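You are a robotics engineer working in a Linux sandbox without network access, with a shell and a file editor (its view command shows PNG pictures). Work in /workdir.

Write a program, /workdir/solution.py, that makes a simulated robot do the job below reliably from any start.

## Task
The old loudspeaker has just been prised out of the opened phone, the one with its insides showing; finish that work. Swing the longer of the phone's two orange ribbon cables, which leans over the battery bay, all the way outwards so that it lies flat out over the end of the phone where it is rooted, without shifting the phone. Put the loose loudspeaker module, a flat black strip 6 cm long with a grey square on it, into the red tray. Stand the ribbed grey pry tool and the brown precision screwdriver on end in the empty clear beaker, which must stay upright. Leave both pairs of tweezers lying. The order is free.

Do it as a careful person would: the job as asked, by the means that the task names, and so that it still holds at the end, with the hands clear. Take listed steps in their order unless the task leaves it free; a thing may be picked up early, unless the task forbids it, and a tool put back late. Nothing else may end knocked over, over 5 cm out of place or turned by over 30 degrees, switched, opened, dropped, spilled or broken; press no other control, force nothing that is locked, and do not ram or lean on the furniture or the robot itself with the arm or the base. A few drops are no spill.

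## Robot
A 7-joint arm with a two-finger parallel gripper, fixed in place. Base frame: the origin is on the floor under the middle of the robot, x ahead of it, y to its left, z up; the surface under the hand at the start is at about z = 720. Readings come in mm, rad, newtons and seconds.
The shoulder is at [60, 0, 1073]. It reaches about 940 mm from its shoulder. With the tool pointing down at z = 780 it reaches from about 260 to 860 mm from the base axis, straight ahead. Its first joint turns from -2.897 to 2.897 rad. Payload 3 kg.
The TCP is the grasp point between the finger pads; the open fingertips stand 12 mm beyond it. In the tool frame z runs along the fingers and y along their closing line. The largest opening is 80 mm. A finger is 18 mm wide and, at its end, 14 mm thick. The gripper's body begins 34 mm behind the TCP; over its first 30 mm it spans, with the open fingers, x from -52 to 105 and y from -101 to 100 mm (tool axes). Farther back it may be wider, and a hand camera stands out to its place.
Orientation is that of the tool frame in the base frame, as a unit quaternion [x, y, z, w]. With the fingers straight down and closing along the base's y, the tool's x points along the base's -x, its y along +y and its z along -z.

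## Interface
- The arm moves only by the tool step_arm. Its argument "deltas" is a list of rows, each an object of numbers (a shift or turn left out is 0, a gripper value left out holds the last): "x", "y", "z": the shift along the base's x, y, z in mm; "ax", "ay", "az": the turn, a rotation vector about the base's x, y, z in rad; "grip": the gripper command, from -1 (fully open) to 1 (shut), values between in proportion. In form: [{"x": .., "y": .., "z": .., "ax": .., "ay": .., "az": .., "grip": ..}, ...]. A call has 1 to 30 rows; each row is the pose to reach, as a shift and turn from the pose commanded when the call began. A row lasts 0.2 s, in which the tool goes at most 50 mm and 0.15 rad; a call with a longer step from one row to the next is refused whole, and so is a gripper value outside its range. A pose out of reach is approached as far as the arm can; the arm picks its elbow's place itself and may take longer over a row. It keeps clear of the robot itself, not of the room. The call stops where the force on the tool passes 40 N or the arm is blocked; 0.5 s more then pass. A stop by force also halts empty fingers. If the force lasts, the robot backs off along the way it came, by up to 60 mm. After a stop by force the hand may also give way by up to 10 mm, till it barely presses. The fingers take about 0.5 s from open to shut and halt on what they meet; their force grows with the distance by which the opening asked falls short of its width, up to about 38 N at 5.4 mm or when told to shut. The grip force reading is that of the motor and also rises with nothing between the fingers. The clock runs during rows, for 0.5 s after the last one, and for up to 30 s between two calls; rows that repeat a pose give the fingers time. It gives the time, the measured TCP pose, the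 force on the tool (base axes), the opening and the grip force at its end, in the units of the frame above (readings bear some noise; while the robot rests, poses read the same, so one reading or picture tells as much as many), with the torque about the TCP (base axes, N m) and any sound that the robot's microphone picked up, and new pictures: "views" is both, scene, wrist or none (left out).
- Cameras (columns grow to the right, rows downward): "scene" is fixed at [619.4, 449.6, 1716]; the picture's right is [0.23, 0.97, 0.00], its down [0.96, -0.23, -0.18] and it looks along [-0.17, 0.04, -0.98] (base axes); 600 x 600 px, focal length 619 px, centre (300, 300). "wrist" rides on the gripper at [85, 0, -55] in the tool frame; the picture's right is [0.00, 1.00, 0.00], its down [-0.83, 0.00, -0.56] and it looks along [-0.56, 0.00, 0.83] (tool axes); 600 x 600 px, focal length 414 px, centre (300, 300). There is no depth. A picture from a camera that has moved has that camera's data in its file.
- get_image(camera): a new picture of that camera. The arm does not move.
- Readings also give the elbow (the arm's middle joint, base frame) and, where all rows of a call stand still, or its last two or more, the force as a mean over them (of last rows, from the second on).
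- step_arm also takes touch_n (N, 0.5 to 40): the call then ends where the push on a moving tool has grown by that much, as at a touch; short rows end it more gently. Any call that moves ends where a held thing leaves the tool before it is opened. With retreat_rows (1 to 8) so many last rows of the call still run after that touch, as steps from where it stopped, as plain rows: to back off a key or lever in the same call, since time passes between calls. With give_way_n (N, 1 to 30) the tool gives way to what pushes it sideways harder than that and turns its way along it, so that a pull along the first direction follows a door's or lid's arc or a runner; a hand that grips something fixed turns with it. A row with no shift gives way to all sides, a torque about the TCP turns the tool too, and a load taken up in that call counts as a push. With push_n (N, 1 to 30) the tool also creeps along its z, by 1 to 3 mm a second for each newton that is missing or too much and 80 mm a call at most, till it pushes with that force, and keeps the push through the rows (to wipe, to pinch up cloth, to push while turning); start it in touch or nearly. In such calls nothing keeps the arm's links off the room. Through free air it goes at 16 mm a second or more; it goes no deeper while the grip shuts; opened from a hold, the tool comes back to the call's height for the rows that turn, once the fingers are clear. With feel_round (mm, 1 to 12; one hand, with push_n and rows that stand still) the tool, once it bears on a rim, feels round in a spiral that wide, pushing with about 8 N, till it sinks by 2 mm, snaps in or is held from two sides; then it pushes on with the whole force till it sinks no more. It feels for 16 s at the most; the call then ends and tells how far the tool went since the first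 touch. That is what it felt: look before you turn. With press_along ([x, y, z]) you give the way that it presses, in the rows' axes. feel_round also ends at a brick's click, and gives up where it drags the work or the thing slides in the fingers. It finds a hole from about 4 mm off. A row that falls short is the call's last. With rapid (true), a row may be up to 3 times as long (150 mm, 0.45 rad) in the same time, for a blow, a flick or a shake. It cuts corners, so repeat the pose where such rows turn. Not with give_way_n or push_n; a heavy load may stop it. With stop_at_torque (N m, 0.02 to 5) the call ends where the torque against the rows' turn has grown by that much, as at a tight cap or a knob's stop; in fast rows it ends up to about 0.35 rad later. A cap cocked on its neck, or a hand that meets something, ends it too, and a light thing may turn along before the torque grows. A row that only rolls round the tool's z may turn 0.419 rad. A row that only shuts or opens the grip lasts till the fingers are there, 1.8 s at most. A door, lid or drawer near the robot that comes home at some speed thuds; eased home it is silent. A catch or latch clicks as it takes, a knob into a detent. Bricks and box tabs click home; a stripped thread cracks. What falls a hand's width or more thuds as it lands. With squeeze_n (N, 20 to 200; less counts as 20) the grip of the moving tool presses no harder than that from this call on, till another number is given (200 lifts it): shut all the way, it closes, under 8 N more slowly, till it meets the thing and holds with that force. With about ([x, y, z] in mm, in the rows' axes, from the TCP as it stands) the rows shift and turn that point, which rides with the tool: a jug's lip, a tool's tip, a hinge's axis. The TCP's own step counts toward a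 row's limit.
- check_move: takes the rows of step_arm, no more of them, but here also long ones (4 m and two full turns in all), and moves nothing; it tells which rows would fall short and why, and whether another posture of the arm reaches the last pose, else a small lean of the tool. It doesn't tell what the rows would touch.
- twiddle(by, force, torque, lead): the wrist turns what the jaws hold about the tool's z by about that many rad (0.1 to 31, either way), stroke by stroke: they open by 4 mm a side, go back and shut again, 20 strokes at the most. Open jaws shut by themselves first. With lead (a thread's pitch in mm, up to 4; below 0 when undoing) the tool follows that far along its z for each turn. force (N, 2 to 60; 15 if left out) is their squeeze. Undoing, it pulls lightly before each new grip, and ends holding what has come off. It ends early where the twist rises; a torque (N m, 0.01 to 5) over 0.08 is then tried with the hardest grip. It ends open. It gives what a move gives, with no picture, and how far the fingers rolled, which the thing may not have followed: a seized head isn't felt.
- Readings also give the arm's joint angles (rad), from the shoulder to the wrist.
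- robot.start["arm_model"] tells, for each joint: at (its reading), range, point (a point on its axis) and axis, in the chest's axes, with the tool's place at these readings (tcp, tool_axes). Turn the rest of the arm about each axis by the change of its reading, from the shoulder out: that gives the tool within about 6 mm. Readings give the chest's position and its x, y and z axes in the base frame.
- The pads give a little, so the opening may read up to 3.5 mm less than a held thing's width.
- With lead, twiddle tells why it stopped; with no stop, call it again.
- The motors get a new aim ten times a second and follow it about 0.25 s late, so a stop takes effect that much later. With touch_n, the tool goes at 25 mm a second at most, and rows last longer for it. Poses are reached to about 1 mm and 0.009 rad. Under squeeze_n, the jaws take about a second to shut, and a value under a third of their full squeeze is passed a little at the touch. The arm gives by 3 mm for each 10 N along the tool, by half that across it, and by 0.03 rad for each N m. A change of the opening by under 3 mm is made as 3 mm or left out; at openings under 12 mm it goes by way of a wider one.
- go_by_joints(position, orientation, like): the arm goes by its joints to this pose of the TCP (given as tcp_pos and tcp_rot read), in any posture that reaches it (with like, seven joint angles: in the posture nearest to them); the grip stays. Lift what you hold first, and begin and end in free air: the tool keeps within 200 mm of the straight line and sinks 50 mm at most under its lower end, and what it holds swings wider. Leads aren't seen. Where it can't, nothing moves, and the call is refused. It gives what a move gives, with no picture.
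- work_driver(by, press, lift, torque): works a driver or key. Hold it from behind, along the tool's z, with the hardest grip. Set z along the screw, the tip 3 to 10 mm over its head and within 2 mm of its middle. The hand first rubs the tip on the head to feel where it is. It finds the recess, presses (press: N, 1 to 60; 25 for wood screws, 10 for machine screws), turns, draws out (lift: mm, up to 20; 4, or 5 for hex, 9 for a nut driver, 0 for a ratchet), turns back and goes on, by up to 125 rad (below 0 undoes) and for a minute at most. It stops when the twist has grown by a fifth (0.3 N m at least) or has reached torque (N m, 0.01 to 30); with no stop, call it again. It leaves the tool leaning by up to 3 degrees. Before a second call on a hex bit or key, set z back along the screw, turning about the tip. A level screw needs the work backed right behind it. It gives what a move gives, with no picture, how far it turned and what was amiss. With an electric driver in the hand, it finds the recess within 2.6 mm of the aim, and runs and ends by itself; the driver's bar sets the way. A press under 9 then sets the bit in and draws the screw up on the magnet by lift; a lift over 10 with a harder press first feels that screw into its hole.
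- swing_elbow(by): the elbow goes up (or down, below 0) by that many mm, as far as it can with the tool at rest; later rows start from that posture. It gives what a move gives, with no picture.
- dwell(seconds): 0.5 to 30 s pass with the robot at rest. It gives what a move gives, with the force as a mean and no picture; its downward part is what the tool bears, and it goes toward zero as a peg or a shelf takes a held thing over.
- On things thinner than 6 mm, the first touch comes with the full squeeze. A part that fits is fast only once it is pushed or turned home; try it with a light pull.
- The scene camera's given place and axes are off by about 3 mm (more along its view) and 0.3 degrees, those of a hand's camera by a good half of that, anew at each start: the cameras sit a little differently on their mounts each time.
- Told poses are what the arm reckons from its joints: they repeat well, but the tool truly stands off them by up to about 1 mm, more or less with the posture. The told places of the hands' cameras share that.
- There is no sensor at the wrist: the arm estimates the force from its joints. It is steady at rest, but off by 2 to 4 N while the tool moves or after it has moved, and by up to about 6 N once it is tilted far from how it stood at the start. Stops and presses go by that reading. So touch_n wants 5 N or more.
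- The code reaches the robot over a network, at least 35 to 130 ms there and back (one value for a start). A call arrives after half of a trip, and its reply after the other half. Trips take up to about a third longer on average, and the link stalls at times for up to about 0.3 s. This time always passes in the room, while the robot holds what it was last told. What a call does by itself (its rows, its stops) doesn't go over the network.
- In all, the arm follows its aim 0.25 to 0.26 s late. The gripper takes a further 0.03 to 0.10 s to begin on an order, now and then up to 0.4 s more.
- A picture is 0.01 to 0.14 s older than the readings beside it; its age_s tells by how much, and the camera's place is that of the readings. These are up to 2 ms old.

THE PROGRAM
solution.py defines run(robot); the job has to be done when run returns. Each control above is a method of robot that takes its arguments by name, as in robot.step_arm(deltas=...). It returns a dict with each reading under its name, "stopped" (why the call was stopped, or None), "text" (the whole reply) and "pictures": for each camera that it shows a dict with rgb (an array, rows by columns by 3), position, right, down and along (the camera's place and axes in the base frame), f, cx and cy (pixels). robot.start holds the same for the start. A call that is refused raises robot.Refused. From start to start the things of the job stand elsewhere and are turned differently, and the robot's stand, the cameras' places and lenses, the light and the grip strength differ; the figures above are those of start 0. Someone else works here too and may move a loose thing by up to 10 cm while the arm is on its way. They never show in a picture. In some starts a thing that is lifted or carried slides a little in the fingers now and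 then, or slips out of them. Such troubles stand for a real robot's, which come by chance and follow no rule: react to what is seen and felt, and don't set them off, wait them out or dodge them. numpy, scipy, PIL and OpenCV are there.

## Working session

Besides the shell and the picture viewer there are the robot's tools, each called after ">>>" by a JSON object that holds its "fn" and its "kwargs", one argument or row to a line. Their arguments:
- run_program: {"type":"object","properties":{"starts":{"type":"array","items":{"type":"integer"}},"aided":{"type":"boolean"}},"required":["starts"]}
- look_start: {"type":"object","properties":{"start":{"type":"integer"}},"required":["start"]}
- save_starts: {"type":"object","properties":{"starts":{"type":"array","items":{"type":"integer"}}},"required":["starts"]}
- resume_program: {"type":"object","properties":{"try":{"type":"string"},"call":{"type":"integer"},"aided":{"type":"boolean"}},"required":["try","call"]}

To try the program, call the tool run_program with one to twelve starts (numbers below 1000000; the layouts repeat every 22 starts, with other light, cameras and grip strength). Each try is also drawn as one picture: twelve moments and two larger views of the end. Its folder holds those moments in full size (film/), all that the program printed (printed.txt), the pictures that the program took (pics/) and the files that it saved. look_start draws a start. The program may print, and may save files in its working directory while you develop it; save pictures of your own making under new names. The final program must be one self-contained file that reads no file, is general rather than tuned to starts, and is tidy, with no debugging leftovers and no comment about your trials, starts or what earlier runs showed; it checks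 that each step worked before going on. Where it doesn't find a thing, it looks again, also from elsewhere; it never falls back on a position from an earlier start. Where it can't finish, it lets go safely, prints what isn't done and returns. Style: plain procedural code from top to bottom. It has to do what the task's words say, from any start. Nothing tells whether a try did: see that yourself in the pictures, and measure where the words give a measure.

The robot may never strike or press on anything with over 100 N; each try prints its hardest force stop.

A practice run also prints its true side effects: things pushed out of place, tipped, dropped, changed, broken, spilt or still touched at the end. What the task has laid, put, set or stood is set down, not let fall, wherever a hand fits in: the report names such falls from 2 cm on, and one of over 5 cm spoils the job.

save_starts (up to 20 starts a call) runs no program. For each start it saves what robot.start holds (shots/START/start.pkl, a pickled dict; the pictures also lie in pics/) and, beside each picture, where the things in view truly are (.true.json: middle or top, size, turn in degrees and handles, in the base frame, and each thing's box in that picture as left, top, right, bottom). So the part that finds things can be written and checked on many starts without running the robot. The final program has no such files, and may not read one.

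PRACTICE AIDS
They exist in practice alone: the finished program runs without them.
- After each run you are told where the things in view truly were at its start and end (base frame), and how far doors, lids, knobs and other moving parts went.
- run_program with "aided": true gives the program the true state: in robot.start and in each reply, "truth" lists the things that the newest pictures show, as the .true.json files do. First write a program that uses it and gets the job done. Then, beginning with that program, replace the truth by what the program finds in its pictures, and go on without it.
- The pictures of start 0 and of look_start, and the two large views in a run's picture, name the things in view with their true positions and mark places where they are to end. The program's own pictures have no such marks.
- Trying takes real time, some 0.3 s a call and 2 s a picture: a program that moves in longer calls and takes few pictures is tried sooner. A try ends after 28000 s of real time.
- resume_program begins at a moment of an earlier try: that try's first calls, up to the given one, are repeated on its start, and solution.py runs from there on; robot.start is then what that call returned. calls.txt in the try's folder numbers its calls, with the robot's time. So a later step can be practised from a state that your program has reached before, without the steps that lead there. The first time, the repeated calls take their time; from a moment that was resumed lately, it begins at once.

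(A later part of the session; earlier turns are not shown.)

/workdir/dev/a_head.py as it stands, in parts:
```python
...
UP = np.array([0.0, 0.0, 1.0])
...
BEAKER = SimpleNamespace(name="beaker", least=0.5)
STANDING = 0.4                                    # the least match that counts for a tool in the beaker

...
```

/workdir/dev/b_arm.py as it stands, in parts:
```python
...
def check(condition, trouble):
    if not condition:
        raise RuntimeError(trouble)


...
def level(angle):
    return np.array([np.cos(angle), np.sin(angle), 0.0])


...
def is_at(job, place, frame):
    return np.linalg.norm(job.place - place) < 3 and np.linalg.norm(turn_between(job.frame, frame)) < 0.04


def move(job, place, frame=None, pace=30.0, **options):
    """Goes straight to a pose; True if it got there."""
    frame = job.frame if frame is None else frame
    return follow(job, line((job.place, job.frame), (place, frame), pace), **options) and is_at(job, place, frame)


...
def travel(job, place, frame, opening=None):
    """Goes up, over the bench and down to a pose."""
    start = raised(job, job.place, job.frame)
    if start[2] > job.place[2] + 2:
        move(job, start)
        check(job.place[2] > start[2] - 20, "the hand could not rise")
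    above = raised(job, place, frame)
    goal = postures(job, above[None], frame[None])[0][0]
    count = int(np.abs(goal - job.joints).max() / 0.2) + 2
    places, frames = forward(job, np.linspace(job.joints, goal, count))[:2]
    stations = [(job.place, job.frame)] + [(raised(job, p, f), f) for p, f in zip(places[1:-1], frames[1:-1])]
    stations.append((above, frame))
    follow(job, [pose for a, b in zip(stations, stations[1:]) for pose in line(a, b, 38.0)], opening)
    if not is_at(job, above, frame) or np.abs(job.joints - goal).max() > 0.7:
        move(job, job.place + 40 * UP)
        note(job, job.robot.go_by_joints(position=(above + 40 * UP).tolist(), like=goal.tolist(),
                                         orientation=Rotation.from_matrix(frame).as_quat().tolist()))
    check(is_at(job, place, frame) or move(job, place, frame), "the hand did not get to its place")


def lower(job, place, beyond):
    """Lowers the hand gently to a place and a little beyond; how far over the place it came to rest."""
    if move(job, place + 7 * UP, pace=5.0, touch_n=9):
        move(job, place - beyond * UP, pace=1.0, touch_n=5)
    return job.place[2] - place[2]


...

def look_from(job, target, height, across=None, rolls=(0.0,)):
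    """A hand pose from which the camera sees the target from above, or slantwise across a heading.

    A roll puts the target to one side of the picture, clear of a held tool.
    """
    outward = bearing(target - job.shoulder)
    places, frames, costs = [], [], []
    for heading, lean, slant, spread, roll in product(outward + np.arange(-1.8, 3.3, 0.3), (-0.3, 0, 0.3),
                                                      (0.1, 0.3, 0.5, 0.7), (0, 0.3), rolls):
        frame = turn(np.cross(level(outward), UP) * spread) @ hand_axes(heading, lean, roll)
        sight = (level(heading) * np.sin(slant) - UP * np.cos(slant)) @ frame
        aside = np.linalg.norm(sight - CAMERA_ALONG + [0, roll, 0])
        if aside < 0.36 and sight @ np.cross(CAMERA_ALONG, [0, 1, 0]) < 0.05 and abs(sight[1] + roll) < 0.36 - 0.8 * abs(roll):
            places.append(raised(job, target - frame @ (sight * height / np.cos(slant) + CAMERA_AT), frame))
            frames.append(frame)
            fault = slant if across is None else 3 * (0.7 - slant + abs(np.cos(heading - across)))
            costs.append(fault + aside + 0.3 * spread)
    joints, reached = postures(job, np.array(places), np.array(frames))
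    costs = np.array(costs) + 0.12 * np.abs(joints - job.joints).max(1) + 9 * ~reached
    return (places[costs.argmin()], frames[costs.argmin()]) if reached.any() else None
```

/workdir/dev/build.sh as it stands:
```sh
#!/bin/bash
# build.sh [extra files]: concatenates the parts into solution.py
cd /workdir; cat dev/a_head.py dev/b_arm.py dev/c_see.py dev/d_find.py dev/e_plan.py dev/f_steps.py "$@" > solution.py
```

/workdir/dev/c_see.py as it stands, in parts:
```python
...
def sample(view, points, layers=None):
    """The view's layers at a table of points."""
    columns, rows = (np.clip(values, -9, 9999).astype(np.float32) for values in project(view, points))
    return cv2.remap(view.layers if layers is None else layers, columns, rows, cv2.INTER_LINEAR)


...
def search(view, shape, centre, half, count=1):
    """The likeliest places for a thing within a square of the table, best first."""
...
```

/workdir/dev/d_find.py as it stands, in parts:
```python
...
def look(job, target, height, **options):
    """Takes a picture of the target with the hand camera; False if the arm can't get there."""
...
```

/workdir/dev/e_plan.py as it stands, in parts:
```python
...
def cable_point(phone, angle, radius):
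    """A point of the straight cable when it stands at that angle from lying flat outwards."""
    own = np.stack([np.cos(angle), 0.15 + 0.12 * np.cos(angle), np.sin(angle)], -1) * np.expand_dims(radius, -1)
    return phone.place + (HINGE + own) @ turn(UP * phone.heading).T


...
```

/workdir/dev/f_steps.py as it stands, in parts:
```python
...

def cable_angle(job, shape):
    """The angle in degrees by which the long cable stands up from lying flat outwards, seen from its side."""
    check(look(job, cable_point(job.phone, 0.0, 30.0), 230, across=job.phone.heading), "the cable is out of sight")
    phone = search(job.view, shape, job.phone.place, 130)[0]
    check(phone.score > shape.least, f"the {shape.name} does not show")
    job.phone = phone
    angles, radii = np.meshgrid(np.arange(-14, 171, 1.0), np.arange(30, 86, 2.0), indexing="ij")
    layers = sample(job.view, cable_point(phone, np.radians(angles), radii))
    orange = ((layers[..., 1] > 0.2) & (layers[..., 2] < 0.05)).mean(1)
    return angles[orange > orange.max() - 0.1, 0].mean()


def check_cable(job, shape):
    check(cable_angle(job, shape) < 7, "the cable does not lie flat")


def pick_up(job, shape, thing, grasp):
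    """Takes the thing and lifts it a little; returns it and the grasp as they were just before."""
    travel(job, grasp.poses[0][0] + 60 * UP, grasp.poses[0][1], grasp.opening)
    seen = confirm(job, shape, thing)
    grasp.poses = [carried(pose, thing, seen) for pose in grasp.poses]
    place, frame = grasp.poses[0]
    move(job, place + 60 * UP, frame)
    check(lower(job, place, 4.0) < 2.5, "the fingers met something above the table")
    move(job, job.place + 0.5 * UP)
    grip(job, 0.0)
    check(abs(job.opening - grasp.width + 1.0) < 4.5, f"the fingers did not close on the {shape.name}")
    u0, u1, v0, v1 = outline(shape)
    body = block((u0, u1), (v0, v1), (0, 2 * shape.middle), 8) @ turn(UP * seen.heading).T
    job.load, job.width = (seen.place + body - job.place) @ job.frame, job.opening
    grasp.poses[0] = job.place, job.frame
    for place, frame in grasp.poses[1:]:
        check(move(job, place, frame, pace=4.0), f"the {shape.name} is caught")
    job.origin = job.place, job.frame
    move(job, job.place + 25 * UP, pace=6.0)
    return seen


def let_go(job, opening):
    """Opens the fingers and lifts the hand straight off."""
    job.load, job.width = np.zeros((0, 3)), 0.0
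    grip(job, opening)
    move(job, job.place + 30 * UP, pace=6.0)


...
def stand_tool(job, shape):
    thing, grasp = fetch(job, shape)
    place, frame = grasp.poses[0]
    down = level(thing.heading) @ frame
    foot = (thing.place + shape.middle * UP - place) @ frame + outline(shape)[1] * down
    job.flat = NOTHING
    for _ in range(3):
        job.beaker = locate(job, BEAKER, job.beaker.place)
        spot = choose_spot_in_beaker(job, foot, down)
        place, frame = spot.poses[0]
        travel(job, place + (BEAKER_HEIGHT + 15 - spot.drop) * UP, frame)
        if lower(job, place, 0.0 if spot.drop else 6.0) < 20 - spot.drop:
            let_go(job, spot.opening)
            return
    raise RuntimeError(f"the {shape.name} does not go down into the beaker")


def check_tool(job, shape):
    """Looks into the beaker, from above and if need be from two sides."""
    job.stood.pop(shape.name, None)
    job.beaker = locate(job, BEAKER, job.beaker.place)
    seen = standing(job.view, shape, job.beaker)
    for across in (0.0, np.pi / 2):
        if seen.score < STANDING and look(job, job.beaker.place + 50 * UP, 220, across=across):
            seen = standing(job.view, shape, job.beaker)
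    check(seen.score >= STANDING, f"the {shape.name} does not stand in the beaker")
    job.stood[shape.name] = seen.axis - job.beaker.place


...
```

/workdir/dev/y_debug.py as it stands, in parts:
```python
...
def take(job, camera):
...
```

View /workdir/tmp/a.png

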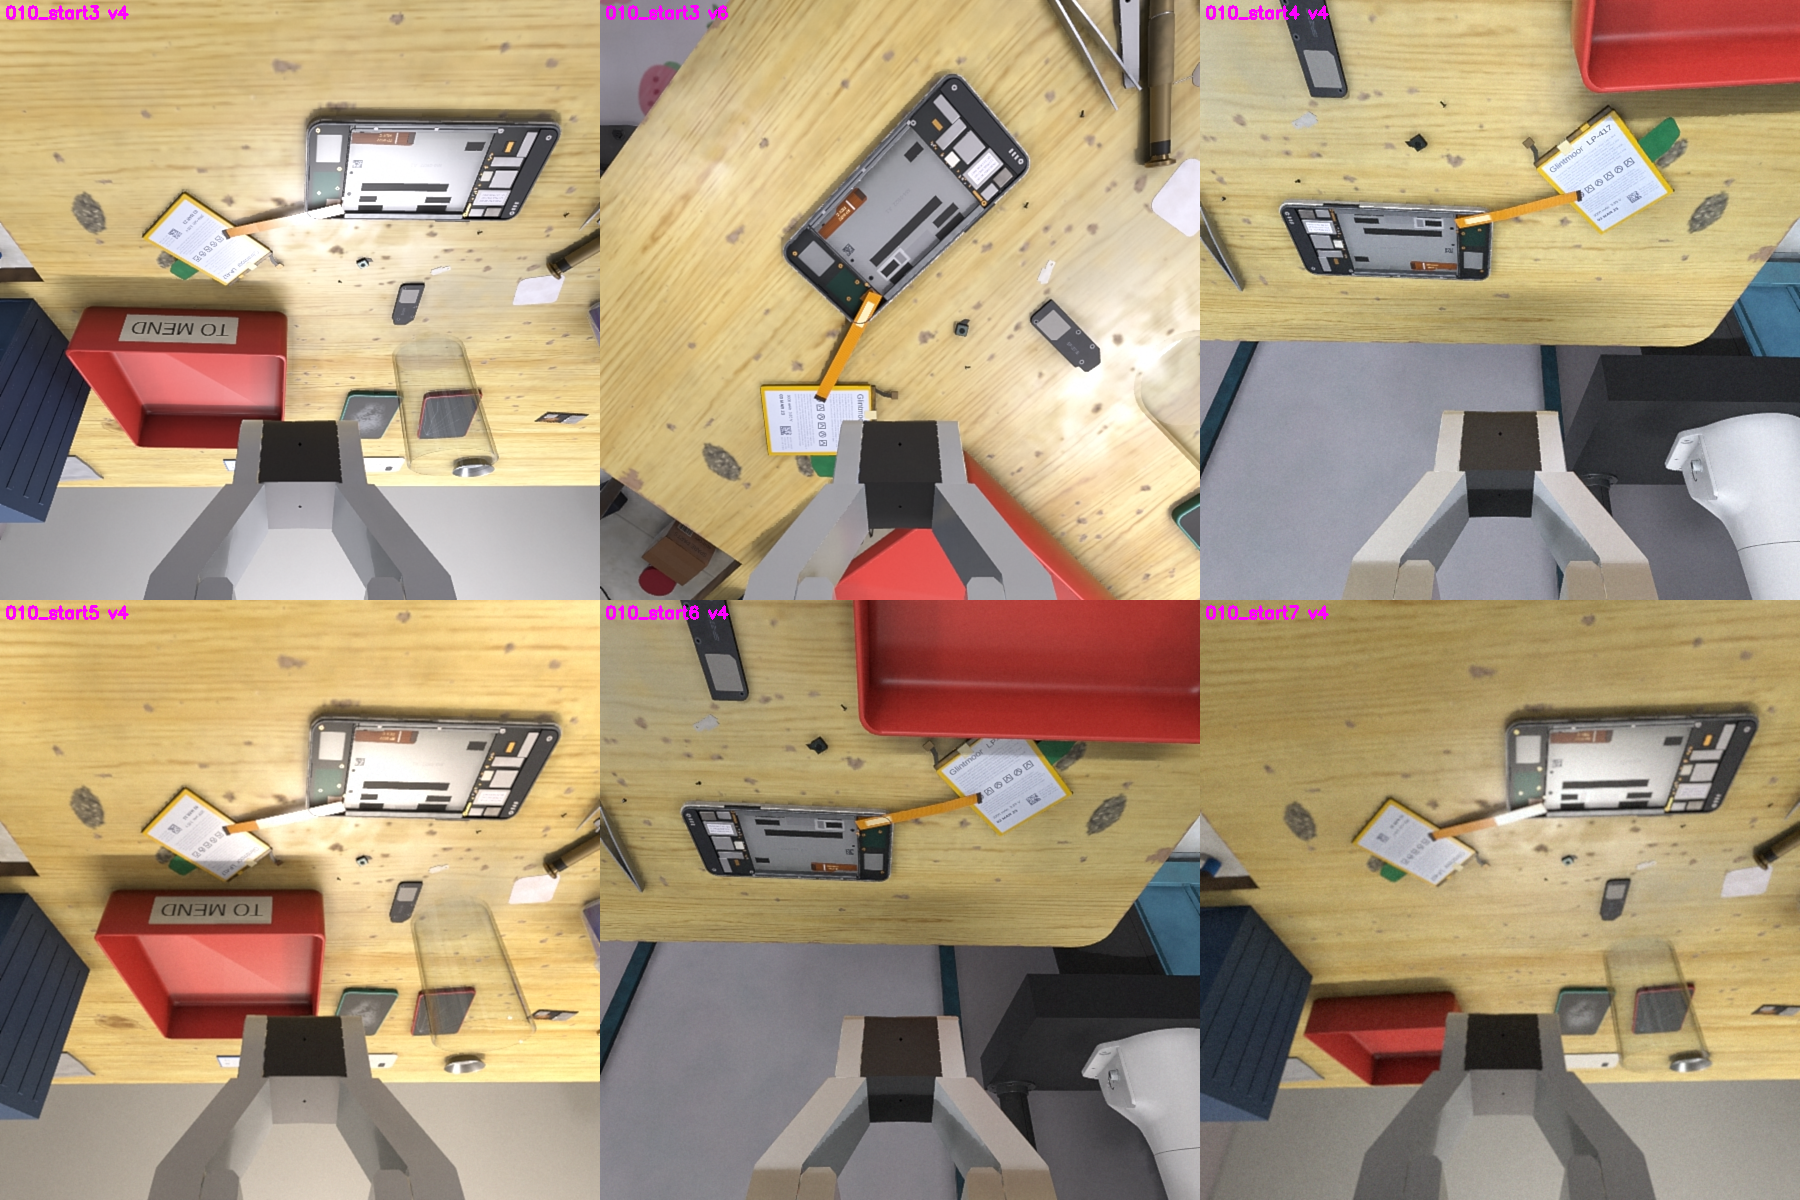

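```bash
cd /workdir && python3 - <<'EOF'
import re
def sub(path, old, new):
    s=open(path).read(); assert s.count(old)==1,(path,old,s.count(old)); open(path,'w').write(s.replace(old,new))
sub('dev/b_arm.py','''def look_from(job, target, height, across=None, rolls=(0.0,)):
    """A hand pose from which the camera sees the target from above, or slantwise across a heading.
''','''def look_from(job, target, height, facing=None, rolls=(0.0,)):
    """A hand pose from which the camera sees the target from above, or slantwise and facing a given way.
''')
sub('dev/b_arm.py',"fault = slant if across is None else 3 * (0.7 - slant + abs(np.cos(heading - across)))",
 "fault = slant if facing is None else 3 * (0.7 - slant + np.linalg.norm(level(heading) - level(facing)))")
sub('dev/b_arm.py','''    check(is_at(job, place, frame) or move(job, place, frame), "the hand did not get to its place")''',
'''    check(is_at(job, place, frame) or move(job, place, frame, pace=5.0, touch_n=12), "the hand did not get to its place")''')
s=open('dev/f_steps.py').read()
a=s.index('def cable_angle'); b=s.index('def check_cable')
s=s[:a]+'''def cable_angle(job, shape):
    """The angle in degrees by which the long cable stands up from lying flat outwards.

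    It is judged from the side, and from other sides if glare hides its colour.
    """
    angles, radii = np.meshgrid(np.arange(-14, 171, 1.0), np.arange(30, 86, 2.0), indexing="ij")
    for aside in (-1.57, 1.57, -2.2, 0.95):
        if look(job, cable_point(job.phone, 0.0, 30.0), 230, facing=job.phone.heading + aside):
            phone = search(job.view, shape, job.phone.place, 130)[0]
            layers = sample(job.view, cable_point(phone, np.radians(angles), radii))
            orange = ((layers[..., 1] > 0.2) & (layers[..., 2] < 0.05)).mean(1)
            if phone.score > 0.4 * shape.least and orange.max() > 0.6:
                job.phone = phone
                return angles[orange > orange.max() - 0.1, 0].mean()
    raise RuntimeError("the cable does not show stretched out")


'''+s[b:]
open('dev/f_steps.py','w').write(s)
sub('dev/f_steps.py','''    move(job, job.place + 0.5 * UP)
    let_go(job, job.width + 13)''','''    move(job, job.place + 1.2 * UP)
    let_go(job, job.width + 13)''')
sub('dev/f_steps.py','''    for across in (0.0, np.pi / 2):
        if seen.score < STANDING and look(job, job.beaker.place + 50 * UP, 220, across=across):''','''    for facing in (np.pi, np.pi / 2, 0.0):
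        if seen.score < STANDING and look(job, job.beaker.place + 50 * UP, 220, facing=facing):''')
sub('dev/f_steps.py','from above and if need be from two sides','from above and if need be from three sides')
sub('dev/a_head.py','STANDING = 0.4  ','STANDING = 0.45 ')
sub('dev/f_steps.py','''        if lower(job, place, 0.0 if spot.drop else 6.0) < 20 - spot.drop:
''','''        take(job, "wrist"); take(job, "scene")
        if lower(job, place, 0.0 if spot.drop else 6.0) < 20 - spot.drop:
            take(job, "wrist"); take(job, "scene")
''')
EOF
grep -n -B3 -A3 "truth clear water" runs/010_start3/log.txt runs/010_start7/log.txt | cut -c1-190; dev/build.sh dev/y_debug.py && python3 -c "import solution" && rm -f log.txt
```

```text
runs/010_start3/log.txt-51-  205   search loudspeaker v17 scene 0.87 0.38 0.28 [538.5 548.5] 0 err [-1.4  1.5]
runs/010_start3/log.txt-52-  222   search loudspeaker v18 wrist 0.92 [535.9 549.6] 0 err [1.1 0.4]
runs/010_start3/log.txt-53-  222   plan 0.7 [13.2  6.8 62.5 62.5 31.2] z [ 26   0 -97] roll -0.00 [538.3 549.7 733.9] {'opening': 35.0, 'final': 1.0}
runs/010_start3/log.txt:54:  228     truth clear water beaker ([661.0, 528.0, 778.0], 14.0, 0, None) [720.0, 835.0]
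runs/010_start3/log.txt-55-  228   confirm loudspeaker v19 0.65 [0.1 0.1] 0.001 err [1.1 0.3]
runs/010_start3/log.txt-56-  234   lower 0.1 touch [0.6, 0.1, -0.7]
runs/010_start3/log.txt-57-  236   grip 0.0 -> 19.8 33.6
--
runs/010_start7/log.txt-51-  202   search loudspeaker v17 scene 0.78 0.33 0.29 [486.5 451. ] 1 err [ 0.5 -1. ]
runs/010_start7/log.txt-52-  217   search loudspeaker v18 wrist 0.91 [485.2 450. ] 0 err [1.8 0. ]
runs/010_start7/log.txt-53-  217   plan 0.2 [16.7 99.  60.  60.  30.8] z [   9    0 -100] roll -0.00 [484.6 449.9 732.7] {'opening': 35.0, 'final': 1.0}
runs/010_start7/log.txt:54:  222     truth clear water beaker ([601.0, 408.0, 778.0], 60.0, 0, None) [720.0, 835.0]
runs/010_start7/log.txt-55-  222   confirm loudspeaker v19 0.68 [ 0.3 -0.6] -0.003 err [1.5 0.6]
runs/010_start7/log.txt-56-  228   lower -0.2 touch [1.3, 1.7, -0.7]
runs/010_start7/log.txt-57-  230   grip 0.0 -> 19.8 30.5
```

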